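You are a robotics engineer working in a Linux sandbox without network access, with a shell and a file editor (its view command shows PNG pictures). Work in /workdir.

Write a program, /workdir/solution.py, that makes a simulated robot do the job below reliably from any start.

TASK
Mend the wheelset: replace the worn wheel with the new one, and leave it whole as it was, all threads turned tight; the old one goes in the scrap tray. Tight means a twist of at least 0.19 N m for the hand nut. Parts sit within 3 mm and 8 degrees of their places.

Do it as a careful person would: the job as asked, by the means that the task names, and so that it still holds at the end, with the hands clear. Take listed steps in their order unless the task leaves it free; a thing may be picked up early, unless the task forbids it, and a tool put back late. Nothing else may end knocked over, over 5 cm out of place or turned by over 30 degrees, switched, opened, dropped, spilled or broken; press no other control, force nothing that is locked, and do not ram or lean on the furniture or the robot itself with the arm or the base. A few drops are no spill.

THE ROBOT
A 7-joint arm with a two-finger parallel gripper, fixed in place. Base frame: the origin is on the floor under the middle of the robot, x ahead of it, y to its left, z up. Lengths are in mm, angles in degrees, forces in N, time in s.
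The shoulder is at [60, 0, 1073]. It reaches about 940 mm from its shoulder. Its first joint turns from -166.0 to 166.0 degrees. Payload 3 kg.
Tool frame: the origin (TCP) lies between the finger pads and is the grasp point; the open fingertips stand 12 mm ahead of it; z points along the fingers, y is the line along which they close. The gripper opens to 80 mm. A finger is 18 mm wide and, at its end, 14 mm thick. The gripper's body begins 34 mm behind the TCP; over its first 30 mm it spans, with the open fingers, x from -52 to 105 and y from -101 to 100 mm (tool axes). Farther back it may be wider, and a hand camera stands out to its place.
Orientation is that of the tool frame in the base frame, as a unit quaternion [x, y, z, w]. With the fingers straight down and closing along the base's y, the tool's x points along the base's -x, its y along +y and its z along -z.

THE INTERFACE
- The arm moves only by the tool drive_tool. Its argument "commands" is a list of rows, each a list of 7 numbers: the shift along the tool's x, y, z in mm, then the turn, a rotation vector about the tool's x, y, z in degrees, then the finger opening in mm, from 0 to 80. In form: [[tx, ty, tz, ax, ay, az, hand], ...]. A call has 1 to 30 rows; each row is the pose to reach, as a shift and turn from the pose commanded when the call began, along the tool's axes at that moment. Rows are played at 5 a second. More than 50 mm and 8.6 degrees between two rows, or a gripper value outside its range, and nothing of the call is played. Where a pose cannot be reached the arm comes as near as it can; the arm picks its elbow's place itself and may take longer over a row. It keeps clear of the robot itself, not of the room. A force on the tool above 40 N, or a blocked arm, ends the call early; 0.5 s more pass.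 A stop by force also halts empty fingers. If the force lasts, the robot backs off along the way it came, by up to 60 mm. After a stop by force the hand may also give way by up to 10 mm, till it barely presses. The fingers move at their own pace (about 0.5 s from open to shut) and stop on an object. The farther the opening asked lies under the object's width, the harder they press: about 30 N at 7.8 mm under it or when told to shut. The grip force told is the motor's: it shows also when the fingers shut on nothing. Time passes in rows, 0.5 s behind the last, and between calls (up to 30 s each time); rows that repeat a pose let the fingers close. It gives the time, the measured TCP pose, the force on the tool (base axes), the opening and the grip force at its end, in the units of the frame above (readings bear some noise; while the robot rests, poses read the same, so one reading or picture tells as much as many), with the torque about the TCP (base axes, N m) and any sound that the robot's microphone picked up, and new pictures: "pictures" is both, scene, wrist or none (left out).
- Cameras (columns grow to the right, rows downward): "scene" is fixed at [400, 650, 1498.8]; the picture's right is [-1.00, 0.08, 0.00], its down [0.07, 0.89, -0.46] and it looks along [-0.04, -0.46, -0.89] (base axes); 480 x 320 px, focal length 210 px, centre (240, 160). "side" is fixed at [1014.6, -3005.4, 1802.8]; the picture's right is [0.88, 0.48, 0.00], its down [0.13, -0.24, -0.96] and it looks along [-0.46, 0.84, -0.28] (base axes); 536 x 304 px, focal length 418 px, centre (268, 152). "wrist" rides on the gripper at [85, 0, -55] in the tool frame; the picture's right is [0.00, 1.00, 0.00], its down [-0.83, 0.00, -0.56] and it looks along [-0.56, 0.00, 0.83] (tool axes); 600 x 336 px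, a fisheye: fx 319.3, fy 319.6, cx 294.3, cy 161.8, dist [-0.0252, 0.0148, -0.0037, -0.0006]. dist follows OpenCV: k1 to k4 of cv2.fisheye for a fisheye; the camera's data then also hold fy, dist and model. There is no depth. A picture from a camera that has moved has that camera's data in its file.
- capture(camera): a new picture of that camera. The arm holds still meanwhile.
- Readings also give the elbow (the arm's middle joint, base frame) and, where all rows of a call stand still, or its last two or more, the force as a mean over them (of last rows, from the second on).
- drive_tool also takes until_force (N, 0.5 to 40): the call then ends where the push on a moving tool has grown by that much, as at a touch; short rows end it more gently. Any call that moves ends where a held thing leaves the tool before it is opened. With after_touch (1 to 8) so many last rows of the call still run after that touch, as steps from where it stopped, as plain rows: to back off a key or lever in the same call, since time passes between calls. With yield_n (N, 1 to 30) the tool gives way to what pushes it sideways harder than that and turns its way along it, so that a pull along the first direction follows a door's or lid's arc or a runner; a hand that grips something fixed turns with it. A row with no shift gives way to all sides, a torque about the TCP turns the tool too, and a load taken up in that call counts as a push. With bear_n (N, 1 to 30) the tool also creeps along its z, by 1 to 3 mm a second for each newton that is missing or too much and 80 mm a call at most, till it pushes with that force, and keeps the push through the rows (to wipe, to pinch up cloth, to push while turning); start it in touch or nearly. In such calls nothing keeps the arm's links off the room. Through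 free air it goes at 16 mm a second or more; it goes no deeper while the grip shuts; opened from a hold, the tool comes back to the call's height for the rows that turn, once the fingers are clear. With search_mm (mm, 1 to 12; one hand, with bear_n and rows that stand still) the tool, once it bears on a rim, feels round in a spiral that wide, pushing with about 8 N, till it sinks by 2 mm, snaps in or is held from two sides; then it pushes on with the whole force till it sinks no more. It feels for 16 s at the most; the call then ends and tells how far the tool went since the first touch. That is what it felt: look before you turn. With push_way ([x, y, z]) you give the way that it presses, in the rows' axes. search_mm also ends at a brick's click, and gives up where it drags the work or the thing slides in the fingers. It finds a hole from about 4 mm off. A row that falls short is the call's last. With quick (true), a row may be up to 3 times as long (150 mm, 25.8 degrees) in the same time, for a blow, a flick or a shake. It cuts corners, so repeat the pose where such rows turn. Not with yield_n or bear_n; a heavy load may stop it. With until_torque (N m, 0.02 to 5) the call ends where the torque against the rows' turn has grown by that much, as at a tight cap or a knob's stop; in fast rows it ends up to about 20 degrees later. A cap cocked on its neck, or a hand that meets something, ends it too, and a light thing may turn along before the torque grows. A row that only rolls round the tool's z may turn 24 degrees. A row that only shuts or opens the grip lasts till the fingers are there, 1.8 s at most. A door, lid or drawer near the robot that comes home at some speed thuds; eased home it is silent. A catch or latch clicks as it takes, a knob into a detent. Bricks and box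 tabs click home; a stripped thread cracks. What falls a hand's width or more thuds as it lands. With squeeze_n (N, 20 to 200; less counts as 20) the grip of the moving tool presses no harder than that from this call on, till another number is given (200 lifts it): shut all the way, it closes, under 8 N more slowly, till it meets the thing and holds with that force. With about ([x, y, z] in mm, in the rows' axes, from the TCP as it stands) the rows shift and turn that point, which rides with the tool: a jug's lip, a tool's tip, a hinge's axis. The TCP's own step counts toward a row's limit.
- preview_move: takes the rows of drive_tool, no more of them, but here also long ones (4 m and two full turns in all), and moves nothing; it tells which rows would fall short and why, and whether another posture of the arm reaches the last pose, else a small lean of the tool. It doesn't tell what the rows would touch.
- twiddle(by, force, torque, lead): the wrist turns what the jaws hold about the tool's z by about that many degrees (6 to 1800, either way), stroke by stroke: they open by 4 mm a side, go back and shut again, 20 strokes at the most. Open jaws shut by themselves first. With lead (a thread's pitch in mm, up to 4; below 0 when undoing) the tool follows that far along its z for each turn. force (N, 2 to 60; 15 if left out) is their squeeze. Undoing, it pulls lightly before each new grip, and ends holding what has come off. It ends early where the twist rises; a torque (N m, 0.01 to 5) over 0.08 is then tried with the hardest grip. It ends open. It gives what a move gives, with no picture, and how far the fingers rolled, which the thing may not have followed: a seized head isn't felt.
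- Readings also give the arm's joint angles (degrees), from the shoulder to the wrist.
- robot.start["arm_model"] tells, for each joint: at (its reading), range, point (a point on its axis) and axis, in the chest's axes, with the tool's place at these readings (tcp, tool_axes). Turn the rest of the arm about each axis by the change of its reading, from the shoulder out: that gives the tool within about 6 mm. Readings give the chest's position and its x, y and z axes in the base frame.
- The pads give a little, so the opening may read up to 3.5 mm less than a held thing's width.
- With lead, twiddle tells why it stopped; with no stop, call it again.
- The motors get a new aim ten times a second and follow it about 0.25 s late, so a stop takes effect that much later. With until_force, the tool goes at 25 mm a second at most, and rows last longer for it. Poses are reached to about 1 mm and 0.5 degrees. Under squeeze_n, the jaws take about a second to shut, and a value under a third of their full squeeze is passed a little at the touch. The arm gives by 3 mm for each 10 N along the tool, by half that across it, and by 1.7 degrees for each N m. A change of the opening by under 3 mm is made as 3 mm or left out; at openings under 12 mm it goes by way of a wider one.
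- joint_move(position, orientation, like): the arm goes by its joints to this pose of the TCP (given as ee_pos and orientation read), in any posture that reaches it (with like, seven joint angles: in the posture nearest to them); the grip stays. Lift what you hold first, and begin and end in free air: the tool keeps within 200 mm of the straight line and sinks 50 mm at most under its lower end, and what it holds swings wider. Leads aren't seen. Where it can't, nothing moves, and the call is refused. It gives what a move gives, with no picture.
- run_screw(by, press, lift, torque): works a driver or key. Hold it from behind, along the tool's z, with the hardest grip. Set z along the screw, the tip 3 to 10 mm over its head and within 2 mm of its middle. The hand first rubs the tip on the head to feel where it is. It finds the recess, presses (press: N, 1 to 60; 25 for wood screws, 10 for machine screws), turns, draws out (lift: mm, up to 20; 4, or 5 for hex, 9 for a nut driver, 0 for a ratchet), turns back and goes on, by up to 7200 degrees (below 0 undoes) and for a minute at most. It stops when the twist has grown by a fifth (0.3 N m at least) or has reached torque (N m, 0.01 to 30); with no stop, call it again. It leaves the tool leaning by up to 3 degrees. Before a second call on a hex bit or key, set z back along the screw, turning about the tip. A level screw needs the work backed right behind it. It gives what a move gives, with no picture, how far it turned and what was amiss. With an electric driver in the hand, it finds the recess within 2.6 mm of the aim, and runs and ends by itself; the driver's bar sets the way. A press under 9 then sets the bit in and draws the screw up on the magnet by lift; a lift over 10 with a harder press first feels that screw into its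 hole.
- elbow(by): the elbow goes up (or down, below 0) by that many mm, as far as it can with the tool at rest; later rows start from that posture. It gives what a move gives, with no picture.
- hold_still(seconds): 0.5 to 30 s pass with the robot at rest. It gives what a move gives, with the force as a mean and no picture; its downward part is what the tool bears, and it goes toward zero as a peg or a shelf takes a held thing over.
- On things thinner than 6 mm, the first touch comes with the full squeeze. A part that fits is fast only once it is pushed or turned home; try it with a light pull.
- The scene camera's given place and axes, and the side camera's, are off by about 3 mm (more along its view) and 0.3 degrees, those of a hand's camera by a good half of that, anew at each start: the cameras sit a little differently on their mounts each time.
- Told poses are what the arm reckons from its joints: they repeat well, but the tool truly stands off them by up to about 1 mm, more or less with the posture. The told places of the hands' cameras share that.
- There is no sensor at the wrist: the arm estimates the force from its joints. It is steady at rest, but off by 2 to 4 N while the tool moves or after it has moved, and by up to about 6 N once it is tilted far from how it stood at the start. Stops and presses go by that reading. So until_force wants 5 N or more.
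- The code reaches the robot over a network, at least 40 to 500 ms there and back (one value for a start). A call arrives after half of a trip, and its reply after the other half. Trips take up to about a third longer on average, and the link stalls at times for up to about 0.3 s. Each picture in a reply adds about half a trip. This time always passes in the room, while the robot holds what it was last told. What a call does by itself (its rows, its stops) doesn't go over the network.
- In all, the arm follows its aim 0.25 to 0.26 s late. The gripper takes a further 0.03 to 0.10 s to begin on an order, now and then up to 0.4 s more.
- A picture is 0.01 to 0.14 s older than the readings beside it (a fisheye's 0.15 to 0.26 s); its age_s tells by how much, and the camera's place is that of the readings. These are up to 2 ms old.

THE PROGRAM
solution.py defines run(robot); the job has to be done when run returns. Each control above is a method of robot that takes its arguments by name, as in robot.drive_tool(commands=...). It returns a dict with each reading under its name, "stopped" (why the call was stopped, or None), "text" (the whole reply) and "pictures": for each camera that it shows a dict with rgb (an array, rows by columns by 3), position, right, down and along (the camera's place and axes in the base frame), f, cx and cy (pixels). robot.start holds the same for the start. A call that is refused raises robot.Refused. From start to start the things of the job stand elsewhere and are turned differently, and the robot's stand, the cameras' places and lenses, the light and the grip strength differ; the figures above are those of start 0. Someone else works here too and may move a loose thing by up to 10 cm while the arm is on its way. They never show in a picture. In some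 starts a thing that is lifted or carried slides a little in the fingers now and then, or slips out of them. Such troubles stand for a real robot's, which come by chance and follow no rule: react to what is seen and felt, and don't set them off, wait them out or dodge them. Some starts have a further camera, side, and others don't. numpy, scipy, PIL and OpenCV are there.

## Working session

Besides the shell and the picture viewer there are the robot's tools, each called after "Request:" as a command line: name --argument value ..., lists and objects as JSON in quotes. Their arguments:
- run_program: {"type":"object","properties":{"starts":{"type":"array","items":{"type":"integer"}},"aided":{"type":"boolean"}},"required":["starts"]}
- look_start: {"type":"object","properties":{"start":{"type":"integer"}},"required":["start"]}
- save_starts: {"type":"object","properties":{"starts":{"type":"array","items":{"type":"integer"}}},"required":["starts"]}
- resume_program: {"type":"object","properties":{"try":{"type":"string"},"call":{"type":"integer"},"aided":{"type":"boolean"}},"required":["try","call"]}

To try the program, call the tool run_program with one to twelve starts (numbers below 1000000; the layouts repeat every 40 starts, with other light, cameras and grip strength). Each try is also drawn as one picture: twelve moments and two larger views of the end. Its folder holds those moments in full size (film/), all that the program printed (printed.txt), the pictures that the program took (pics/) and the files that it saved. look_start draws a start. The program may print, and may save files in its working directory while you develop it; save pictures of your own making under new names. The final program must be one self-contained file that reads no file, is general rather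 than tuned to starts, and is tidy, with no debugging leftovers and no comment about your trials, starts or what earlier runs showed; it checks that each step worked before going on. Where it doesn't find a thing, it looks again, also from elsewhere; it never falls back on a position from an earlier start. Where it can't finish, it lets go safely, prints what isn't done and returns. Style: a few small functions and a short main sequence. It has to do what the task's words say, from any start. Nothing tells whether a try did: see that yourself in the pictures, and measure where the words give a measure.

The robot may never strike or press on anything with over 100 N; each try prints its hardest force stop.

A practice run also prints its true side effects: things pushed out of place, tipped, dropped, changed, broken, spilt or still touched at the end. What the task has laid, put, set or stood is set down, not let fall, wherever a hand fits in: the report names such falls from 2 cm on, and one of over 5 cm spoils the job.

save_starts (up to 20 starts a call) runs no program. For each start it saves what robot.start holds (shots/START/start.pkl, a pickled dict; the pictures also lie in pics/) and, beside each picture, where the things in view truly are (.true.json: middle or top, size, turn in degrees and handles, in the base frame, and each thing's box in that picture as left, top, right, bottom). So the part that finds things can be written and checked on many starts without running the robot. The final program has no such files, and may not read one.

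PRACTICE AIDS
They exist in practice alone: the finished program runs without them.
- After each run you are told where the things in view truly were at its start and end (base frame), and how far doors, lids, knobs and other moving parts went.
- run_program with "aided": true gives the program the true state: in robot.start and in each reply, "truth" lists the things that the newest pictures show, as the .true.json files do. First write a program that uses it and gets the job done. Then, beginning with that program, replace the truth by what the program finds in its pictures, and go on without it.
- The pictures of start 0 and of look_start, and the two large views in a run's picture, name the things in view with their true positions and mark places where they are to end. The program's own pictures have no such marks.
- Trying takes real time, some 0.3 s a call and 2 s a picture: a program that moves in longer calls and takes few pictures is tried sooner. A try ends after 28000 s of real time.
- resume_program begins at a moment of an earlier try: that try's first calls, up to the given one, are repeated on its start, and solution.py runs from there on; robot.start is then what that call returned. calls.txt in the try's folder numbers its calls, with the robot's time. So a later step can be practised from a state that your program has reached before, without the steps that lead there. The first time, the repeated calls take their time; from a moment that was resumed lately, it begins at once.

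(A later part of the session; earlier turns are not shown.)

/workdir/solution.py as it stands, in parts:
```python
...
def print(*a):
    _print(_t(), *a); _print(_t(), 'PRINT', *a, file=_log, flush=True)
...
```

```bash
cd /workdir && ls && wc -l main.py && awk 'length>100' main.py && sed -n 1,400p main.py
```

```text
calib.py
debug.py
dev.py
drop.py
edge.py
ev.py
exp.py
fake.py
fp.py
holds.py
lib0.py
log.txt
main.py
main_v1.py
main_v2.py
main_v3.py
main_v4.py
main_v5.py
main_v6.py
main_v7.py
main_v8.py
mkresume.py
mont.py
ov.py
pics
runs
rv.py
shots
solution.py
start0
t1.py
t2.py
t3.py
t4.py
t5.py
t6.py
t7.py
t8.py
v
1165 main.py
"""Mends the wheel set: nut, flange and worn wheel come off, new wheel, flange and nut go on.

Lengths are in mm and angles in degrees. Poses are 4 x 4 matrices in the base frame. A part's
origin is the middle of its underside, and a wheel's x axis points at its keyway.
"""
from copy import copy
from dataclasses import dataclass, replace
from functools import partial

import cv2
import numpy as np
from numpy.linalg import inv, norm
from scipy.optimize import least_squares
from scipy.spatial.transform import Rotation

# ---------------------------------------------------------------- the robot and the parts

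SHOULDER = np.array([60.0, 0.0, 1073.0])
WRIST_REACH, WRIST_BACK, WRIST_ASIDE = 712, 207, 88
SWING = (-110, 200)  # headings of the hand that the last joint allows, from straight outward
LEANS = range(-33, 34, 3)  # of the hand about the jaws' line, for reach or for room
UPRIGHT = (-15, 0, 120, 0, 75, 0)  # joints 2 to 7 with the elbow up and the fingers down
FINGERTIP = 12
HAND_BOXES = np.array([[[-52, -102, -105], [52, 102, -34]],
                       [[0, -30, -110], [108, 30, -32]],
                       [[-55, -55, -260], [90, 55, -105]]])

BENCH_GUESS = 740  # only aims the first look; the height is then felt
TRAVEL = 195  # height of the TCP over the bench at which a held part clears the spindle
OUTLOOK = 265  # and the one from which the bench is looked over
WORK_PLACE = 340  # radius around the spindle; what lies beyond it belongs to other jobs
STUD_TOP = 145
PITCH, THREAD, STROKE = 1.75, 11, 270
STROKE_START = 180  # swing at which a tightening stroke begins
SNUG, TIGHT = 0.35, 0.42  # N m; these leave room for the error of the torque reading
TRAY_SIDE, TRAY_RIM, TRAY_FLOOR = 130, 19, 4


@dataclass(frozen=True)
class Colour:
    contrast: tuple = None  # RGB weights that are higher inside an edge; None takes any edge
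    hue: tuple = None
    saturation: tuple = (0, 1)


RED = Colour((1, -1, 0), (-14, 11), (0.38, 1))
DEEP_RED = replace(RED, saturation=(0.52, 1))
BROWN = Colour((1, 0, -1), (8, 35), (0.3, 1))
YELLOW = Colour((0.5, 0.5, -1), (34, 66), (0.42, 1))
BLUE = Colour((-1, 0, 1), (195, 250), (0.25, 1))
STEEL = Colour(saturation=(0, 0.27))
ANY = Colour()


@dataclass(frozen=True)
class Part:
    name: str
    solids: tuple  # cylinders: radius, bottom, top
    edges: tuple  # circles: radius, height, colour inside; the first two are seen from above
    face: tuple  # a ring on top: radius, height, colour
    width: float  # between the fingers
    grip: float  # height of the fingertips
    seat: float  # height over the bench when it is on the spindle
    keyed: bool = False


def wheel(name, colour, bore, seat, keyed):
    return Part(name, ((50, 0, 15.8), (22.7, 15.8, 27.3)),
                ((44.8, 15.8, colour), (10.75, 27.3, bore)), (37, 15.8, colour),
                45.5, 16.5, seat, keyed)


NUT = Part("hand nut", ((21.5, 8.7, 23.6),), ((21.8, 23.6, RED), (6.3, 24, ANY), (21.8, 8.7, RED)),
           (14, 24, RED), 43, 5, 126)
UPTURNED = Part("upturned nut", ((21.5, 0, 15), (15.7, 15, 23.6)),
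                ((21.8, 15.3, RED), (16, 24, STEEL), (6.3, 24, ANY), (21.8, 0.4, RED)),
                (11, 24, STEEL), 43, 1.5, 126)
FLANGE = Part("clamp flange", ((26.6, 0, 11.3),),
              ((26.5, 11.6, STEEL), (11.5, 12, STEEL), (26.9, 0.5, STEEL)), (19, 12, STEEL),
              53.5, 0.8, 113.3)
WORN = wheel("worn wheel", BROWN, Colour((-1, 0, 0.7)), 85.8, False)
NEW = wheel("new wheel", YELLOW, ANY, 85.8, True)
LOWER = wheel("polishing wheel", BLUE, ANY, 57.8, True)


class Setback(Exception):
    """A step did not work out."""


class Missing(Setback):
    """A part was not seen from anywhere."""


class Cramped(Setback):
    """The hand cannot get at a place."""


# ---------------------------------------------------------------- geometry

def frame(origin=(0, 0, 0), turn=(0, 0, 0)):
    pose = np.eye(4)
    pose[:3, :3] = Rotation.from_rotvec(turn, degrees=True).as_matrix()
    pose[:3, 3] = origin
    return pose


def apply(pose, points):
    return np.asarray(points) @ pose[:3, :3].T + pose[:3, 3]


def raised(pose, by):
    return frame((0, 0, by)) @ pose


def at_height(pose, z):
    return raised(pose, z - pose[2, 3])


def turn_of(pose):
    return Rotation.from_matrix(pose[:3, :3]).as_rotvec(degrees=True)


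def tilt_of(pose):
    return np.degrees(np.arccos(min(abs(pose[2, 2]), 1)))


def bearing(vector):
    return np.degrees(np.arctan2(vector[1], vector[0]))


def spokes(angles):
    angles = np.radians(angles)
    return np.stack([np.cos(angles), np.sin(angles), 0 * angles], -1)


def circle(count):
    return spokes(np.arange(count) * 360 / count)


def grid(centre, half, cell):
    steps = np.arange(-half, half + cell / 2, cell)
    x, y = np.meshgrid(steps, steps)
    return np.stack([x, y, 0 * x], -1) + centre


def hand_pose(point, swing=0, lean=0):
    """Fingers down at a point, swung from the outward heading and leant about the jaws' line."""
    return frame(point, (0, 0, bearing(point - SHOULDER) + swing)) @ frame(turn=(0, 180 - lean, 0))


def swing_of(tool):
    return (bearing(tool[:3, 1]) - 90 - bearing(tool[:3, 3] - SHOULDER) + 135) % 360 - 135


def wrist_of(tool):
    back, axis = apply(tool, (0, 0, -WRIST_BACK)), tool[:3, 2]
    inward = SHOULDER - back - axis * ((SHOULDER - back) @ axis)
    return back + WRIST_ASIDE * inward / norm(inward)


def clearance(tool, points):
    """Least distance from the hand's body, camera and wrist to the points."""
    local = apply(inv(tool), points)[:, None]
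    outside = np.maximum(HAND_BOXES[:, 0] - local, local - HAND_BOXES[:, 1]).clip(0)
    return min(norm(outside, axis=-1).min(), norm(points - wrist_of(tool), axis=1).min() - 75)


def hidden(points, eye, solids):
    """Which points are hidden from the eye by upright cylinders around the origin."""
    ray = eye - points
    nearest = -(points * ray)[..., :2].sum(-1) / ((ray ** 2)[..., :2].sum(-1) + 1e-9)
    result = np.zeros(points.shape[:-1], bool)
    for radius, bottom, top in solids:
        enter, leave = ((z - points[..., 2]) / ray[..., 2] for z in (bottom, top))
        along = np.clip(nearest, np.maximum(enter, 0.005), leave)[..., None]
        result |= (leave > 0.005) & (norm((points + along * ray)[..., :2], axis=-1) < radius)
    return result


# ---------------------------------------------------------------- seeing

def camera_pose(picture):
    pose = frame(picture["position"])
    pose[:3, :3] = np.transpose([picture[axis] for axis in ("right", "down", "along")])
    return pose


class View:
    """A picture with its camera; the hand's camera also knows what the hand hides."""

    def __init__(self, picture, arm=None):
        self.picture, self.arm = picture, copy(arm)
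        self.rgb = cv2.GaussianBlur(np.float32(picture["rgb"]), (0, 0), 0.8)
        camera = arm.tool @ arm.camera if arm else camera_pose(picture)
        self.eye, self.axes = camera[:3, 3], camera[:3, :3]

    def project(self, points):
        camera, local = self.picture, (points - self.eye) @ self.axes
        if "dist" in camera:
            aside = norm(local[..., :2], axis=-1) + 1e-9
            angle = np.arctan2(aside, local[..., 2])
            scale = angle * np.polyval([*camera["dist"][::-1], 1], angle ** 2) / aside
        else:
            scale = 1 / np.maximum(local[..., 2], 1)
        focal = camera["f"], camera.get("fy", camera["f"])
        return local[..., :2] * scale[..., None] * focal + (camera["cx"], camera["cy"])

    def shows(self, points):
        arm, pixels = self.arm, self.project(points)
        shown = ((pixels > 3) & (pixels < np.array(self.rgb.shape[1::-1]) - 4)).all(-1)
        if arm:
            eye, local = arm.camera[:3, 3], apply(inv(arm.tool), points)
            passing = eye + (local - eye) * eye[0] / np.maximum(eye[0] - local[..., :1], 1e-3)
            beside = abs(passing[..., 1]) - arm.reading["gripper_width"] / 2
            shown &= (passing[..., 2] > 22) | (beside < -3) | (beside > 55)
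        return shown

    def shows_bench(self, points):
        arm, shown = self.arm, self.shows(points)
        if arm and arm.held:
            to_part = inv(arm.tool @ arm.hold)
            shown &= ~hidden(apply(to_part, points), apply(to_part, self.eye),
                             np.add(arm.held.solids, (3, -3, 3)))
        return shown

    def sample(self, pixels):
        return cv2.remap(self.rgb, np.float32(pixels), None, cv2.INTER_CUBIC).clip(0, 255)

    def colours(self, points):
        return self.sample(self.project(points))


def painted(rgb, colour):
    hue, saturation, value = cv2.split(cv2.cvtColor(rgb / 255, cv2.COLOR_RGB2HSV))
    first, last = colour.hue or (0, 360)
    return (((hue - first) % 360 <= last - first) & (value > 0.1)
            & (colour.saturation[0] <= saturation) & (saturation <= colour.saturation[1]))


def mean_around(field, offsets, cell, weights=1):
    """For each cell of a grid, the weighted mean of the field at the offsets from it."""
    cells = np.rint(offsets[:, :2] / cell).astype(int)
    half = abs(cells).max()
    kernel = np.zeros((2 * half + 1,) * 2, np.float32)
    np.add.at(kernel, (cells[:, 1] + half, cells[:, 0] + half), weights / len(cells))
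    return cv2.filter2D(np.float32(field), -1, kernel, borderType=cv2.BORDER_CONSTANT)


def paint_votes(view, places, cell, radius, height, colour):
    """For each place, the share of a ring around it that has the colour."""
    ring = np.vstack([circle(60) * radius * share for share in (0.85, 1, 1.15)])
    return mean_around(painted(view.colours(places + (0, 0, height)), colour), ring, cell)


def edge_votes(view, places, cell, outline, normals, colour):
    """For each place, how well the picture's edges follow an outline around it."""
    rgb = view.colours(places)
    level = np.float32(30 * painted(rgb, colour)) if colour.hue else rgb.max(-1)
    down, right = np.gradient(cv2.GaussianBlur(level, (0, 0), 0.8))
    slope, normals = -(right + 1j * down), normals[:, 0] + 1j * normals[:, 1]
    slope *= view.shows_bench(places) / np.hypot(abs(slope), 2)
    if not colour.hue:
        slope, normals = slope ** 2, normals ** 2
    return (mean_around(slope.real, outline, cell, normals.real)
            + mean_around(slope.imag, outline, cell, normals.imag))


def peaks(votes, places, least, count=3):
    votes, found = votes.copy(), []
    while len(found) < count and votes.max() > least:
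        found.append(places.reshape(-1, 3)[votes.argmax()])
        votes[norm(places - found[-1], axis=-1) < 60] = least
    return found


def spot_spindles(views):
    """Likely feet of the spindle: a red nut over a brown wheel over a blue plate."""
    places = grid((SHOULDER[0], 0, BENCH_GUESS), 900, 3)
    votes = 0
    for view in views:
        nut, worn = (paint_votes(view, places + (0, 0, part.seat), 3, *part.face)
                     for part in (NUT, WORN))
        votes = votes + nut * worn * (0.2 + paint_votes(view, places, 3, 60, 8, BLUE))
    return peaks(votes * (norm((places - SHOULDER)[..., :2], axis=-1) < 850), places, 0.02)


def spot_part(view, part, centre, within):
    """Likely places of a part that lies level with the centre."""
    places, cell = grid(centre, within + 55, 1.5), 1.5
    votes = sum(edge_votes(view, places + (0, 0, height), cell, radius * circle(90), circle(90),
                           colour) for radius, height, colour in part.edges[:2]) / 2
    votes *= paint_votes(view, places, cell, *part.face)
    return peaks(votes * (norm(places - centre, axis=-1) < within), places, 0.25)


def spot_tray(view, centre, within):
    """The middle of the tray's underside, found by its rim, or None."""
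    places, cell = grid(centre, within + 95, 2.5), 2.5
    normals = np.repeat(circle(4), 24, axis=0)
    along = np.tile(np.linspace(-0.42, 0.42, 24), 4)[:, None] * np.cross((0, 0, 1), normals)
    outline = TRAY_SIDE * (normals / 2 + along)
    turns = [frame(turn=(0, 0, angle)) for angle in range(0, 90, 3)]
    votes = np.max([edge_votes(view, places + (0, 0, TRAY_RIM), cell, apply(turn, outline),
                               apply(turn, normals), YELLOW) for turn in turns], axis=0)
    return next(iter(peaks(votes, places, 0.3 if view.arm.held else 0.5)), None)


def spot_edgewise(view, centre):
    """The pose of a nut that stands on its edge, with x toward its hub, or None."""
    places = grid(centre, 45, 1)
    rim = places[painted(view.colours(places), DEEP_RED)]
    if not 350 < len(rim) < 1400:
        return None
    spread, axes = np.linalg.eigh(np.cov(rim[:, :2].T))
    if spread[1] < 1.5 * spread[0]:
        return None
    hub = grid((0, 0, 0), 18, 1) * (0.05, 1, 0) + (2 * np.sqrt(spread[0]) + 2.5, 0, 0)
    return max((frame(rim.mean(0), (0, 0, bearing(side * axes[:, 0]))) for side in (1, -1)),
               key=lambda pose: view.colours(apply(pose, hub))[..., 1].std())


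def find_edges(view, points, normals, colours, window):
    """The strongest edge within a window across each outline point: pixel, direction, found."""
    pixels = view.project(points[0])
    across = (view.project(points[1]) - pixels)[:, ::-1] * (1, -1)
    across *= np.sign(((view.project(points[0] + normals) - pixels) * across).sum(1))[:, None]
    across /= norm(across, axis=1)[:, None] + 1e-9
    steps = np.arange(-window, window + 0.1, 0.25)
    profile = view.sample(pixels[:, None] + steps[:, None] * across[:, None])
    slope = 4 * np.gradient(cv2.blur(profile, (5, 1), borderType=cv2.BORDER_REPLICATE), axis=1)
    strength = np.array([-row @ colour.contrast if colour.contrast else norm(row, axis=1) / 1.7
                         for row, colour in zip(slope, colours)])
    best = steps[strength.argmax(1)]
    found = (strength.max(1) > 2) & (abs(best) < window - 0.8)
    return pixels + best[:, None] * across, across, found


def fit_edges(view, part, guess, slack, solids):
    """Fits the part's circles to the picture: pose, and the share of them that was seen."""
    normals = np.tile(circle(72), (len(part.edges), 1))
    radii, heights, colours = (np.repeat(column, 72) for column in zip(*part.edges))
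    points = normals * radii[:, None] + np.outer(heights, (0, 0, 1))
    seen = view.shows(apply(guess, points)) & ~hidden(points, apply(inv(guess), view.eye), solids)
    circles = np.flatnonzero(seen) // 72
    if min(sum(circles == 0), sum(circles == 1)) < 12:
        return guess, 0
    points, normals, colours = points[seen], normals[seen], colours[seen]
    pairs = np.array([points, points + 0.1 * np.cross((0, 0, 1), normals)])
    scale = view.picture["f"] / norm(view.eye - guess[:3, 3])
    pivot = frame((0, 0, part.grip + 5))

    def pose(change):
        return guess @ pivot @ frame(change[:3], (*change[3:], 0)) @ inv(pivot)

    def misses(change):
        return ((view.project(apply(pose(change), points)) - pixels) * across).sum(1)

    def errors(change):
        return np.append(0.3 * np.arcsinh(2 * misses(change)[found]), change / slack)

    change = np.zeros(5)
    for window in (4.5, 3, 1.8, 1):
        pixels, across, found = find_edges(view, apply(pose(change), pairs),
                                           normals @ guess[:3, :3].T, colours,
                                           max(window * scale, 2) + 1)
        change = least_squares(errors, change, max_nfev=15).x
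    met = found & (abs(misses(change)) < max(0.55 * scale, 0.8))
    return pose(change), np.sqrt(met[circles == 0].mean() * met[circles == 1].mean())


def with_keyway(view, part, pose, solids):
    """The wheel's pose turned so that x points at the dark notch in its hub, or None."""
    angles = np.arange(360)
    rings = np.array([radius * spokes(angles) + (0, 0, 27.3) for radius in (11.8, 12.2, 12.6)])
    seen = ~hidden(rings[0], apply(inv(pose), view.eye), solids)
    rgb = view.colours(apply(pose, rings)).mean(0)
    level = rgb.max(-1) + rgb @ part.face[2].contrast
    dark = np.where(seen, 1 - level / (np.median(level[seen]) + 1), 0).clip(0)
    near = np.arange(-24, 25)
    windows = dark[(angles[:, None] + near) % 360]
    contrast = windows[:, abs(near) < 12].mean(1) - windows[:, abs(near) > 19].mean(1)
    if contrast.max() < 0.12:
        return None
    notch = windows[contrast.argmax()]
    weights = (notch / notch.max()).clip(0.3, 0.7) - 0.3
    return pose @ frame(turn=(0, 0, contrast.argmax() + near @ weights / weights.sum()))


def measure(view, part, guesses, slack, mounted=False):
    """The part's pose from the guess that fits best, or None. Slack is what a guess is off by."""
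    solids = part.solids + ((10.5, 0, STUD_TOP - part.seat),) * mounted
    best, best_share = None, 0.5
    for guess in guesses:
        pose, share = fit_edges(view, part, guess, np.array(slack), solids)
        radius, height, colour = part.face
        face = view.colours(apply(pose, [radius * circle(36) + (0, 0, height)]))
        if share > best_share and painted(face, colour).mean() > 0.3:
            best, best_share = pose, share
        if best_share > 0.8:
            break
```

```bash
cd /workdir && sed -n 400,800p main.py
```

```text
            break
    return with_keyway(view, part, best, solids) if part.keyed and best is not None else best


# ---------------------------------------------------------------- moving

class Arm:
    """Moves the tool to poses, and notices when it is stopped or loses what it holds."""

    def __init__(self, robot):
        self.robot, self.reading = robot, robot.start
        self.opening = 80
        self.camera = inv(self.tool) @ camera_pose(robot.start["pictures"]["wrist"])
        self.held = None  # the part in the fingers
        self.hold = None  # its pose in the tool frame
        self.held_at = None  # where the fingers last held something

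    @property
    def tool(self):
        turn = Rotation.from_quat(self.reading["orientation"]).as_rotvec(degrees=True)
        return frame(self.reading["ee_pos"], turn)

    def play(self, rows, **options):
        """Plays rows of shift and turn; tells whether a limit that was asked for ended them."""
        commands = [[*map(float, row), float(self.opening)] for row in rows]
        self.reading = self.robot.drive_tool(commands=commands, **options)
        if self.held:
            self.held_at = self.tool[:3, 3]
            if self.reading["gripper_width"] < self.held.width - 8:
                part, self.held = self.held, None
                raise Setback(f"the {part.name} slipped out of the fingers")
        if "out of reach" in self.reading["text"]:
            raise Setback("the arm fell short of a pose")
        stopped = self.reading["stopped"]
        if stopped and not {"until_force", "until_torque"} & set(options):
            raise Setback(stopped)
        return bool(stopped)

    def rest(self, rows=2, **options):
        self.play(np.zeros((rows, 6)), **options)

    def fingers(self, opening, squeeze=200):
        self.opening, self.held = min(opening, 80), None
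        self.rest(1, squeeze_n=squeeze)

    def move(self, goal, speed=150, **options):
        """Goes straight to a pose, swinging the way that the last joint allows."""
        for _ in range(8):
            start = self.tool
            shift = goal[:3, 3] - start[:3, 3]
            around = bearing(goal[:3, 3] - SHOULDER) - bearing(start[:3, 3] - SHOULDER)
            swing = swing_of(goal) - swing_of(start) + (around + 180) % 360 - 180
            tip = turn_of(inv(start) @ goal @ frame(turn=(0, 0, swing)))
            count = 1 + int(max(5 * norm(shift) / speed, (abs(swing) + norm(tip)) / 8.2))
            shares = np.arange(1, count + 1)[:30] / count
            rows = [(*(shift @ start[:3, :3] * share),
                     *turn_of(frame(turn=tip * share) @ frame(turn=(0, 0, -swing * share))))
                    for share in shares]
            stopped = self.play(rows, **options)
            if stopped or count <= 30:
                return stopped
        raise Setback("the arm makes no headway")

    def repose(self, pose, **options):
        """Goes by the joints to a pose in free air, and tells whether there was a way."""
        try:
            self.reading = self.robot.joint_move(
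                position=pose[:3, 3].tolist(),
                orientation=Rotation.from_matrix(pose[:3, :3]).as_quat().tolist(), **options)
        except self.robot.Refused:
            return False
        if self.reading["stopped"]:
            raise Setback(self.reading["stopped"])
        return True

    def face(self, direction):
        """Goes to a high pose with the elbow up; over the top if the camera mast bars the way."""
        def upright(toward):
            return self.repose(hand_pose(SHOULDER + 480 * spokes(toward) + (0, 0, 80)),
                               like=[float(toward), *UPRIGHT])

        overhead = hand_pose(SHOULDER + (-150, 0, 800), lean=150)
        if not (upright(direction) or self.repose(overhead) and upright(0) and upright(direction)):
            raise Setback("the arm finds no way round its stand")

    def settle(self, goal, within=0.35):
        """Corrects what the arm falls short of a nearby pose."""
        for _ in range(4):
            self.rest(1)
            if norm((goal - self.tool)[:2, 3]) < within:
                break
            self.move(goal, 30)

    def rise(self, by, speed=25, **options):
        return self.move(raised(self.tool, by), speed, **options)

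    def roll(self, by, advance=0, step=22, **options):
        """Turns about the tool's z: above 0 is clockwise, seen from above."""
        shares = np.linspace(0, 1, 2 + int(abs(by) / step))[1:]
        return self.play(np.outer(shares, (0, 0, advance, 0, 0, by)), **options)

    def look(self):
        self.rest(pictures="wrist")
        return View(self.reading["pictures"]["wrist"], self)


# ---------------------------------------------------------------- the work place

class Bench:
    """What is known of the work place, and how to get about in it."""

    CELL = 2.5

    def __init__(self, arm, foot):
        self.arm = arm
        self.foot = foot  # where the spindle's axis meets the bench
        self.mounted = {LOWER, WORN, FLANGE, NUT}
        self.last_seen = dict.fromkeys((NUT, FLANGE, WORN, NEW), foot)
        self.balked = []  # grips that the fingers did not get down to
        self.key = None  # bearing of the spindle's key
        self.tray = foot
        self.places = grid(foot, 400, self.CELL)
        self.bare = np.zeros(self.places.shape[:2], bool)
        self.taken = self.bare.copy()

    def seat(self, part):
        return frame(self.foot + (0, 0, part.seat), (0, 0, self.key or 0))

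    def on_spindle(self, pose):
        return norm(pose[:2, 3] - self.foot[:2]) < 12

    def solids(self):
        stack = [(radius, part.seat + bottom, part.seat + top)
                 for part in self.mounted for radius, bottom, top in part.solids]
        return [(10, 0, STUD_TOP), (50, 30, LOWER.seat), *stack]

    def travel(self, goal, height=TRAVEL):
        """Goes up, then across to over the goal."""
        arm, z = self.arm, self.foot[2] + height
        if arm.tool[2, 3] < self.foot[2] + TRAVEL - 5:
            arm.move(at_height(arm.tool, self.foot[2] + TRAVEL), 100)
        goal = at_height(goal, z)
        while norm(wrist_of(goal) - SHOULDER) > WRIST_REACH:
            goal[:3, 3] -= 3 * spokes(bearing(goal[:3, 3] - SHOULDER))
        arm.move(goal)

    def descend(self, goal):
        """Travels to over the goal and comes down to it, the last stretch by feel."""
        self.travel(goal)
        if self.arm.tool[2, 3] > goal[2, 3] + 45:
            self.arm.move(raised(goal, 25), 100)
        if self.arm.move(goal, 25, until_force=10) or norm((goal - self.arm.tool)[:3, 3]) > 5:
            raise Setback("the hand did not get down to its place")

    def survey(self, point, swing=0):
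        """Looks at a point from above, and notes where the bench is bare."""
        self.travel(hand_pose(point, swing) @ frame((0 if self.arm.held else 70, 0, 0)), OUTLOOK)
        view = self.arm.look()
        seen = (view.shows_bench(self.places)
                & (norm((self.places - view.eye)[..., :2], axis=-1) < 400)
                & ~hidden(self.places - self.foot, view.eye - self.foot, self.solids()))
        rgb = view.colours(self.places)
        level, grey = rgb.mean(-1), painted(rgb, STEEL)
        if (seen & grey).any():
            usual = np.percentile(level[seen & grey], 75)
            rough = cv2.morphologyEx(level, cv2.MORPH_GRADIENT, np.ones((3, 3))) > 0.1 * usual
            bare = grey & ~rough & (level > 0.55 * usual)
            self.bare[seen], self.taken[seen] = bare[seen], ~bare[seen]
        return view

    def outlooks(self, point):
        """Views of a point, then of more and more of the bench, each with its middle."""
        for swing in (0, 90, 180, -90):
            yield self.survey(point, swing), point
        for middle in self.foot + 170 * circle(6):
            yield self.survey(middle), middle

    def free_place(self, part):
        """A roomy bare place within easy reach, far enough from the spindle for the hand."""
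        bare = cv2.medianBlur(np.uint8(self.bare), 3)
        room = cv2.distanceTransform(np.pad(bare, 1), cv2.DIST_L2, 5)[1:-1, 1:-1] * self.CELL
        room -= part.solids[0][0]
        away = norm(self.places - self.foot, axis=-1)
        reach = norm((self.places - SHOULDER)[..., :2], axis=-1)
        worth = np.minimum(room, 45) - 0.1 * abs(away - 160) - 0.02 * reach
        worth[(room < 10) | (away < 125) | (reach > 770) | (reach < 420)] = -np.inf
        return None if np.isinf(worth.max()) else self.places.reshape(-1, 3)[worth.argmax()]

    def note(self, part, point, there):
        """Notes that a part has come to lie at a point, or has been taken from it."""
        self.last_seen[part] = point if there else None
        if self.on_spindle(frame(point)):
            self.mounted = self.mounted | {part} if there else self.mounted - {part}
        else:
            self.mounted = self.mounted - {part}
            self.mark(point, part, taken=there)

    def mark(self, point, part, taken):
        covered = norm((self.places - point)[..., :2], axis=-1) < part.solids[0][0] + 5
        self.bare[covered], self.taken[covered] = not taken, taken

    def clutter(self, tool, xs, ys, z):
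        """The share of a patch of the hand that is over something other than bare bench."""
        points = apply(tool, [(x, y, z) for x in xs for y in ys])
        cells = np.rint((points - self.places[0, 0]) / self.CELL).astype(int)
        cells = cells.clip(0, len(self.taken) - 1)
        return self.taken[cells[:, 1], cells[:, 0]].mean()

    def easiest(self, tools, extra=lambda tool: 0):
        """Of several tool poses, the one that is in reach, most upright and most in the clear."""
        stack = np.vstack([self.foot + radius * circle(24) + (0, 0, z)
                           for radius, bottom, top in self.solids()
                           for z in np.linspace(bottom, top, 2 + int((top - bottom) / 20))])
        corners = np.array([(x, y, box[1, 2]) for box in HAND_BOXES
                            for x in box[:, 0] for y in box[:, 1]])

        def cost(tool):
            swing = swing_of(tool)
            if norm(wrist_of(tool) - SHOULDER) > WRIST_REACH or not SWING[0] <= swing <= SWING[1]:
                return np.inf
            close = max(25 - clearance(tool, stack), 0)
            low = max(self.foot[2] + 30 - apply(tool, corners)[:, 2].min(), 0)
            if close > 22 or low > 26:
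                return np.inf
            crowding = (self.clutter(tool, (-45, 0, 45), range(-110, 111, 20), -34)
                        + self.clutter(tool, (80, 95, 110), (-25, 0, 25), -34))
            return (close + 3 * low + (8 + 10 * low) * crowding + 2 * tilt_of(tool)
                    + 0.03 * abs(swing - present) + extra(tool))

        present = swing_of(self.arm.tool)
        costs = [cost(tool) for tool in tools]
        if np.isinf(min(costs)):
            raise Cramped("the hand has no room or reach there")
        return tools[np.argmin(costs)]


# ---------------------------------------------------------------- finding things

def sight_nut(arm):
    """The pose of the nut on its spindle, as first seen from above."""
    views = [View(picture) for name, picture in arm.robot.start["pictures"].items()
             if name != "side"]
    for direction in (None, 90, 45, 0, -45, -90):
        if direction is not None:
            arm.face(direction)
            views = [arm.look(), View(arm.robot.capture(camera="scene")["pictures"]["scene"])]
        for foot in spot_spindles(views):
            arm.face(bearing(foot - SHOULDER))
            arm.move(hand_pose(foot - 60 * spokes(bearing(foot - SHOULDER)) + (0, 0, 320)))
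            view = arm.look()
            guesses = map(frame, spot_part(view, NUT, foot + (0, 0, NUT.seat), 60))
            nut = measure(view, NUT, guesses, (10, 10, 10, 0.1, 0.1))
            if nut is not None and any(norm((seen - nut[:3, 3])[:2]) < 25
                                       for seen in spot_spindles([view])):
                return nut
    raise Setback("the wheel set was not found")


def find_spindle(arm):
    """Finds the spindle's foot, and the error of the hand camera's mount along with it."""
    def nut_from(tool, nut):
        arm.move(tool, 80)
        view = arm.look()
        guesses = map(frame, [nut, *spot_part(view, NUT, nut, 20)])
        pose = measure(view, NUT, guesses, (10, 10, 10, 0.1, 0.1))
        if pose is None:
            raise Setback("the hand nut was not made out from close by")
        return pose[:3, 3]

    arm.fingers(80)
    nut, top = sight_nut(arm)[:3, 3], NUT.face[1] + FINGERTIP
    for gap in (50, 8):
        nut = nut_from(hand_pose(nut + (0, 0, top + gap)), nut)
    arm.fingers(0)
    if not arm.move(hand_pose(nut + (0, 0, top - 10)), 8, until_force=6):
        raise Setback("the hand nut was not felt where it was seen")
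    felt = arm.tool[2, 3] - top
    arm.rise(8)
    arm.fingers(80)
    sightings, mounts = [], []
    for swing in (165, 75, -15, -105):
        grip = hand_pose(np.append(nut[:2], felt + NUT.grip + FINGERTIP + 3), swing)
        sightings.append(nut_from(grip, nut))
        mounts.append(np.hstack([np.eye(2), -arm.tool[:2, :2]]))
    sightings = np.array(sightings)
    solution = np.linalg.lstsq(np.vstack(mounts), sightings[:, :2].ravel(), rcond=None)[0]
    arm.camera[:3, 3] += np.append(solution[2:], sightings[:, 2].mean() - felt)
    return np.append(solution[:2], felt - NUT.seat)


def find_room(bench, part):
    """A free place to put a part down; looks about if none is known."""
    views = bench.outlooks(bench.foot)
    while (place := bench.free_place(part)) is None:
        if next(views, None) is None:
            raise Setback(f"there is no free place for the {part.name}")
    return place


def find_tray(bench):
    """Finds the scrap tray, and gives the view that shows it."""
    for view, _ in bench.outlooks(bench.tray):
        tray = spot_tray(view, bench.foot, 300)
        if tray is not None:
            bench.tray = tray
            return view
    raise Setback("the scrap tray was not found")


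def find_key(bench):
    """Finds the key on the bare spindle, and measures its bearing from straight in front."""
    def key_from(swing):
        bench.arm.move(hand_pose(bench.foot + (0, 0, STUD_TOP + 25), swing))
        pose = measure(bench.arm.look(), LOWER, [bench.seat(LOWER)], (5, 5, 1.5, 0.5, 0.5), True)
        return None if pose is None else bearing(pose[:3, 0])

    bench.travel(hand_pose(bench.foot))
    for swing in (0, 90, 180, -90):
        rough = key_from(swing)
        if rough is not None:
            facing = (rough - bearing(SHOULDER - bench.foot) + 135) % 360 - 135
            key = key_from(np.clip(facing, *SWING))
            if key is not None and spokes(key) @ spokes(rough) > 0.9:
                bench.key = key
                return
    raise Setback("the spindle's key was not found")


def see(bench, view, part, near, within):
    """The part's pose, on the spindle or lying near a point, or None."""
    if norm((near - bench.foot)[:2]) < within + 15:
        guesses = [raised(bench.seat(part), up) for up in range(0, int(STUD_TOP - part.seat), 5)]
        pose = measure(view, replace(part, keyed=False), guesses, (1, 1, 4, 0.7, 0.7), mounted=True)
        if pose is not None:
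            return pose
    guesses = [frame(spot) for spot in spot_part(view, part, near, within)
               if norm(spot - bench.foot) < WORK_PLACE]
    level = measure(view, part, guesses, (5, 5, 1.5, 0.5, 0.5))
    if level is None:
        tilted = [guess @ frame((0, 0, 5), turn) for guess in guesses for turn in 12 * circle(6)]
        return measure(view, part, guesses + tilted, (5, 5, 8, 8, 8))
    return level


def locate(bench, part):
    """The part's pose, or None. Two viewpoints must agree, so that no picture passes for it."""
    if bench.last_seen[part] is None:  # it was lost from the hand
        bench.last_seen[part] = bench.arm.held_at
    for view, middle in bench.outlooks(np.append(bench.last_seen[part][:2], bench.foot[2])):
        pose, swing = see(bench, view, part, middle, 260), swing_of(bench.arm.tool)
        for swing in (swing, swing - 90 * np.sign(swing - 45)):
            if pose is not None:
                bench.travel(hand_pose(pose[:3, 3], swing))
                before, pose = pose, see(bench, bench.arm.look(), part, pose[:3, 3], 15)
                if pose is not None and norm((pose - before)[:2, 3]) < 5:
                    return pose
    return None


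def check_hold(arm):
    """Measures how the held part lies in the fingers now, and gives the view."""
    view, tool = arm.look(), arm.tool
    axis = arm.hold[:3, 2]
    hold = frame(arm.hold[:3, 3] * (1, 0, 1), (0, np.degrees(np.arctan2(axis[0], axis[2])), 0))
    slides = [(0, 0, 0), (0, 0, 4), (4, 0, 0), (-4, 0, 0), (4, 0, 4), (-4, 0, 4), (0, 0, 8)]
    guesses = [tool @ frame(slide) @ hold for slide in slides]
    pose = measure(view, arm.held, guesses, (3, 0.3, 3, 0.2, 3))
    if pose is not None:
        arm.hold = inv(tool) @ pose
    return view


# ---------------------------------------------------------------- taking and putting down

def grip_pose(part, pose, swing, lean):
    """The tool pose that holds the part with the very ends of the fingers."""
    lowest = 9 * abs(np.sin(np.radians(lean))) + 3 * np.cos(np.radians(lean))
    point = apply(pose, (0, 0, part.grip + lowest))
    return hand_pose(point, swing, lean) @ frame((0, 0, 3 - FINGERTIP))


def grips(part, pose, leans=LEANS):
    return [grip_pose(part, pose, swing, lean)
            for lean in leans for swing in range(SWING[0] + 5, SWING[1], 5)]


def fits_as_held(bench, part, hold):
    """Whether a part held like this can be brought onto the spindle."""
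    tool = bench.seat(part) @ inv(hold)
    return tilt_of(tool) < 11 and (not part.keyed or SWING[0] <= swing_of(tool) <= SWING[1])


def plan_grip(bench, part, pose, leans):
    def extra(tool):
        beside = part.width / 2 + np.array([12, 18, 24])
        repeats = sum(norm((tool - old)[:3, 3]) < 15 and abs(tool[:3, 1] @ old[:3, 1]) > 0.94
                      for old in bench.balked)
        return (20 * (not fits_as_held(bench, part, inv(tool) @ pose)) + 15 * repeats
                + 150 * abs(tool[:3, 1] @ pose[:3, 2])
                + 60 * bench.clutter(tool, (-10, 0, 10), (*beside, *-beside), FINGERTIP))
```

```bash
cd /workdir && sed -n 800,1200p main.py
```

```text
    if bench.on_spindle(pose):
        proud = pose[2, 3] - bench.seat(part)[2, 3]
        return grip_pose(part, raised(bench.seat(part), proud if proud > 5 else 0), 0, 0)
    return bench.easiest(grips(part, pose, leans), extra)


def approach(bench, part, leans):
    """Brings the open hand over the part, until it is seen to lie still: its pose and the grip."""
    for _ in range(6):
        pose = locate(bench, part)
        if pose is None:
            raise Missing(f"the {part.name} was not found")
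        bench.note(part, pose[:3, 3], there=True)
        grip = plan_grip(bench, part, pose, leans)
        bench.descend(raised(grip, 35))
        before, now = (see(bench, bench.arm.look(), part, pose[:3, 3], 15) for _ in range(2))
        if before is not None and now is not None and norm((now - before)[:3, 3]) < 1:
            return now, grip if bench.on_spindle(now) else frame((now - pose)[:3, 3]) @ grip
    raise Setback(f"the {part.name} does not stay where it was seen")


def take(bench, part, leans=LEANS):
    """Picks the part up from the bench, or takes it off the spindle."""
    arm = bench.arm
    arm.fingers(80)
    pose, grip = approach(bench, part, leans)
    arm.opening = part.width + 18
    arm.move(raised(grip, 28), 50)
    arm.move(raised(grip, 4), 25, until_force=7)
    now = see(bench, arm.look(), part, pose[:3, 3], 10)
    if now is None or norm((now - pose)[:3, 3]) > 3 or arm.tool[2, 3] > grip[2, 3] + 7:
        again = any(norm((grip - old)[:3, 3]) < 15 for old in bench.balked)
        bench.balked.append(grip)
        raise (Cramped if again else Setback)(f"the fingers did not get around the {part.name}")
    arm.move(grip, 10, until_force=6)
    arm.fingers(0)
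    if abs(arm.reading["gripper_width"] - part.width) > 4:
        raise Setback(f"the fingers missed the {part.name}")
    arm.held, arm.hold = part, inv(arm.tool) @ now
    if bench.on_spindle(pose):
        draw_off(bench)
    else:
        arm.rise(15)
    bench.note(part, now[:3, 3], there=False)


def draw_off(bench):
    arm = bench.arm
    if arm.held is NUT:
        unscrew(bench)
    for _ in range(4):
        if not arm.rise(bench.foot[2] + STUD_TOP + 5 - (arm.tool @ arm.hold)[2, 3], until_force=15):
            return
        wiggle(arm, -2, 1, 3)
    raise Setback(f"the {arm.held.name} sticks on the spindle")


def plan_put(bench, place, tilts=(0,)):
    """The tool pose that stands the held part at a place, tilted only if reach demands it."""
    sideways = spokes(bearing(place - SHOULDER) - 90)
    radius = bench.arm.held.solids[0][0]
    return bench.easiest([raised(frame(place, sideways * tilt), radius * np.sin(np.radians(tilt)))
                          @ frame(turn=(0, 0, yaw)) @ inv(bench.arm.hold)
                          for tilt in tilts for yaw in range(0, 360, 5)],
                         lambda tool: 3 * tilt_of(tool @ bench.arm.hold))


def set_down(bench, place):
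    """Lowers the held part onto the place, and lets go if it is felt to stand there."""
    arm, part = bench.arm, bench.arm.held
    pose = arm.tool @ arm.hold
    dip = part.solids[0][0] * np.sin(np.radians(tilt_of(pose)))
    goal = frame(place - pose[:3, 3] + (0, 0, dip)) @ arm.tool
    arm.move(at_height(goal, arm.tool[2, 3]), 50)
    if not arm.move(raised(goal, 8), 25, until_force=7):
        arm.move(raised(goal, -9), 10, until_force=7)
    stands = -dip - 5 < arm.tool[2, 3] - goal[2, 3] < 6
    if stands:
        arm.fingers(part.width + 18)
        bench.note(part, place, there=True)
    arm.rise(30, 60)
    return stands


def park(bench):
    """Puts the held part on a free place of the bench."""
    part = bench.arm.held
    for _ in range(3):
        place = find_room(bench, part)
        bench.descend(raised(plan_put(bench, place), 35))
        check_hold(bench.arm)
        if set_down(bench, place):
            return
        bench.mark(place, part, taken=True)
    raise Setback(f"the {part.name} did not come to stand on the bench")


def draw_clear(bench, part):
    """Sets the shut fingers on a part that lies too cramped to grip, and draws it clear."""
    def crowding(way):
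        return (bench.clutter(frame(place, (0, 0, bearing(way))), radius + np.arange(5, 50, 5),
                              radius * np.linspace(-1, 1), 0)
                + 0.1 * way @ spokes(bearing(place - SHOULDER))
                + 0.02 * max(130 - norm(place + 35 * way - bench.foot), 0))

    arm, place = bench.arm, bench.last_seen[part]
    radius, (top_radius, _, top) = part.solids[0][0], part.solids[-1]
    way = min(circle(24), key=crowding)
    touch = frame(place + 0.5 * top_radius * way + (0, 0, top - part.grip))
    tool = bench.easiest(grips(part, touch))
    bench.travel(arm.tool)
    arm.fingers(0)
    bench.descend(raised(tool, 12))
    if arm.rise(-26, 10, until_force=6):
        arm.rise(-2)
        arm.move(frame(35 * way - (0, 0, 1)) @ arm.tool, 20, until_force=15)


def tip_over(bench):
    """Pushes the nut over onto its hub if it stands on its edge, and tells whether it did."""
    arm, places = bench.arm, bench.places + (0, 0, 30)
    votes = paint_votes(bench.survey(bench.last_seen[NUT]), places, bench.CELL, 4, 0, DEEP_RED)
    for spot in peaks(votes * (norm(places - SHOULDER, axis=-1) < 850), places, 0.9):
        bench.travel(hand_pose(spot), OUTLOOK)
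        pose = spot_edgewise(arm.look(), spot)
        if pose is not None:
            start, end = apply(pose, [(-32, 0, 0), (22, 0, 0)])
            tight = min(start, end, key=lambda point: norm(point - bench.foot))
            tool = bench.easiest(grips(NUT, frame(tight - (0, 0, 2))))
            arm.fingers(0)
            bench.descend(frame(start - tight) @ tool)
            arm.move(frame(end - tight) @ tool, 20, until_force=10)
            bench.last_seen[NUT] = spot
            return True
    return False


def turn_over(bench):
    """Rights the upturned nut: stands it on its edge, past the tipping point, and lets go."""
    bench.last_seen[UPTURNED] = bench.last_seen[NUT]
    take(bench, UPTURNED)
    park(bench)
    place = bench.last_seen[UPTURNED]
    take(bench, UPTURNED, leans=[-42])
    tools = [hand_pose(place + (0, 0, 33), swing, 30) for swing in range(*SWING, 5)]
    bench.descend(raised(bench.easiest(tools), 35))
    if not set_down(bench, place):
        raise Setback("the upturned nut did not come to stand on its edge")
    bench.last_seen[NUT] = place


def fetch(bench, part):
    """Sees to it that the part is in the fingers, right side up."""
    try:
        if bench.arm.held is not part:
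            take(bench, part)
    except Cramped:
        if part not in bench.mounted:
            draw_clear(bench, part)
        raise
    except Missing:
        if part is not NUT:
            raise
        if not tip_over(bench):
            turn_over(bench)
        take(bench, part)


def lay_in_tray(bench):
    """Lays the held wheel in the tray, following the tray if it has been moved."""
    for _ in range(3):
        floor = bench.tray + (0, 0, TRAY_FLOOR)
        bench.descend(raised(plan_put(bench, floor, range(0, 21, 2)), 35))
        tray = spot_tray(check_hold(bench.arm), bench.tray, 110)
        if tray is not None and norm(tray - bench.tray) > 12:
            bench.tray = tray
        elif set_down(bench, floor):
            return
    raise Setback("the worn wheel did not come to lie in the tray")


# ---------------------------------------------------------------- on and off the spindle

def wiggle(arm, press, radius, twist):
    """Leans on the arm's springiness along the spindle while circling and twisting to and fro."""
    shares = np.linspace(0, 1, 28)
    shifts = radius * np.sqrt(shares)[:, None] * spokes(shares * 1080) - (0, 0, press)
    turns = np.outer(twist * np.sin(shares * 2 * np.pi), (0, 0, 1))
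    axes = arm.tool[:3, :3]
    arm.play([*np.hstack([shifts @ axes, turns @ axes]), (*(shifts[0] @ axes), 0, 0, 0)])


def slide_on(bench, swing, short=0):
    """Slides the held part down the spindle, to its seat or so much short of it."""
    arm, part = bench.arm, bench.arm.held

    def goal():
        seat = raised(bench.seat(part), short)
        if not part.keyed:
            seat = seat @ frame(turn=(0, 0, swing - swing_of(seat @ inv(arm.hold))))
        return seat @ inv(arm.hold)

    entry = STUD_TOP - part.seat - short
    for _ in range(3):
        if not fits_as_held(bench, part, arm.hold):
            raise Setback(f"the {part.name} needs another grip")
        bench.travel(frame((goal() - arm.tool)[:3, 3]) @ arm.tool)
        arm.move(raised(goal(), entry + 12), 50)
        check_hold(arm)
        arm.move(raised(goal(), entry + 3), 25)
        arm.settle(raised(goal(), entry + 3))
        for radius in (1.5, 2, 3, None):
            arm.move(raised(goal(), -5), 12, until_force=9)
            if arm.tool[2, 3] < goal()[2, 3] + 2.5:
                return
            if radius:
                wiggle(arm, 2.5, radius, 4 * radius * part.keyed)
        draw_off(bench)
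    raise Setback(f"the {part.name} does not go onto the spindle")


def check_seated(bench, part):
    bench.arm.fingers(80)
    bench.arm.rise(35, 60)
    bench.note(part, bench.foot, there=True)
    pose = see(bench, bench.arm.look(), part, bench.foot, 10)
    if pose is None or norm((pose - bench.seat(part))[:3, 3]) > 2.5 or tilt_of(pose) > 4:
        raise Setback(f"the {part.name} is not seated")


def comes_up(arm):
    """Pulls lightly on the nut and tells whether it followed."""
    before = arm.tool[2, 3]
    arm.rise(5.5)
    followed = arm.tool[2, 3] - before > 2
    if not followed:
        arm.rise(-5.5)
    return followed


def regrip_nut(bench, swing, squeeze):
    arm = bench.arm
    lowest = grip_pose(NUT, bench.seat(NUT), swing, 0)
    goal = at_height(lowest, max(lowest[2, 3], arm.tool[2, 3]))
    arm.fingers(NUT.width + 14)
    arm.roll(swing_of(arm.tool) - swing)
    arm.move(goal)
    arm.fingers(0, squeeze)


def unscrew(bench):
    """Undoes the gripped nut stroke by stroke until it lifts."""
    arm = bench.arm
    for _ in range(16):
        if comes_up(arm):
            arm.held = NUT
            return
        regrip_nut(bench, STROKE_START - STROKE, 200)
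        arm.roll(-STROKE, -PITCH * STROKE / 360)
    raise Setback("the hand nut does not come off")


def screw_stroke(arm):
    """Turns the gripped nut down by a stroke, and tells whether it met resistance."""
    arm.rise(-1.2)
    return arm.roll(STROKE, PITCH * STROKE / 360, 12, until_torque=SNUG)


def tighten(arm):
    """Twists on in small steps, and tells whether the nut stands the twist that is wanted."""
    arm.fingers(NUT.width + 14)
    idle = max(arm.reading["wrist_torque"][2], 0)
    arm.fingers(0)
    for _ in range(22):
        arm.roll(0.8)
        if arm.reading["wrist_torque"][2] - idle > TIGHT:
            return True
    return False


def screw_on(bench):
    """Starts the held nut on its thread and turns it tight; a light grip limits the twist."""
    arm = bench.arm
    slide_on(bench, STROKE_START, THREAD)
    seated = arm.tool[2, 3] - THREAD
    screw_stroke(arm)
    if comes_up(arm):
        raise Setback("the hand nut did not take its thread")
    for _ in range(16):
        regrip_nut(bench, STROKE_START, 22)
        if screw_stroke(arm) and arm.tool[2, 3] < seated + 6 and tighten(arm):
            return
    raise Setback("the hand nut does not turn tight")


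# ---------------------------------------------------------------- the job

def let_go(bench):
    """Frees the hand without letting anything fall, and lifts it clear."""
    arm = bench.arm
    for _ in range(3):
        try:
            if arm.held and bench.on_spindle(arm.tool):
                draw_off(bench)
            if arm.held:
                park(bench)
            arm.fingers(arm.reading["gripper_width"] + 15)
            bench.travel(arm.tool, OUTLOOK)
            return arm.face(bearing(bench.foot - SHOULDER))
        except Setback as setback:
            print("while letting go:", setback)


def take_off(bench, part):
    fetch(bench, part)
    park(bench)


def scrap(bench, part):
    if not bench.arm.held:
        find_tray(bench)
    fetch(bench, part)
    lay_in_tray(bench)
    view = find_tray(bench)
    if not spot_part(view, part, bench.tray + (0, 0, TRAY_FLOOR), 18):
        raise Setback(f"the {part.name} is not seen in the tray")


def put_on(bench, part):
    if part.keyed and bench.key is None:
        find_key(bench)
    fetch(bench, part)
    if part is NUT:
        screw_on(bench)
    else:
        slide_on(bench, np.clip(swing_of(bench.arm.tool), -90, 180))
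    check_seated(bench, part)


def persist(step, recover):
    """Does a step, beginning anew after a setback."""
    for _ in range(8):
        try:
            return step()
        except Setback as setback:
            print("setback:", setback)
            recover()
    raise Setback("too many setbacks")


def run(robot):
    arm, bench = Arm(robot), None
    steps = [(take_off, NUT), (take_off, FLANGE), (scrap, WORN),
             (put_on, NEW), (put_on, FLANGE), (put_on, NUT)]
    try:
        bench = Bench(arm, persist(partial(find_spindle, arm), partial(arm.rise, 120, 100)))
        for step, part in list(steps):
            persist(partial(step, bench, part), partial(let_go, bench))
            steps.pop(0)
        print("the wheel set is mended")
    except (Setback, robot.Refused) as reason:
        left = [f"{step.__name__.replace('_', ' ')} the {part.name}" for step, part in steps]
        print(f"stopped: {reason}; not done:", ", ".join(left))
    if bench:
        let_go(bench)
```

```bash
cd /workdir && cp main.py main_v9.py && cp main.py solution.py && python3 -c "import solution; print('imports ok')" && awk 'length>100' solution.py; grep -nE 'truth|open\(|pickle|imwrite|savez|sleep' solution.py; python3 -m pyflakes solution.py 2>&1 | head; md5sum solution.py; ls runs | tail -3
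```

```text
imports ok
python3.13: No module named pyflakes
b58227e6c34508cf0e4a781808686937  solution.py
041_start321
042_start327
043_start329
```

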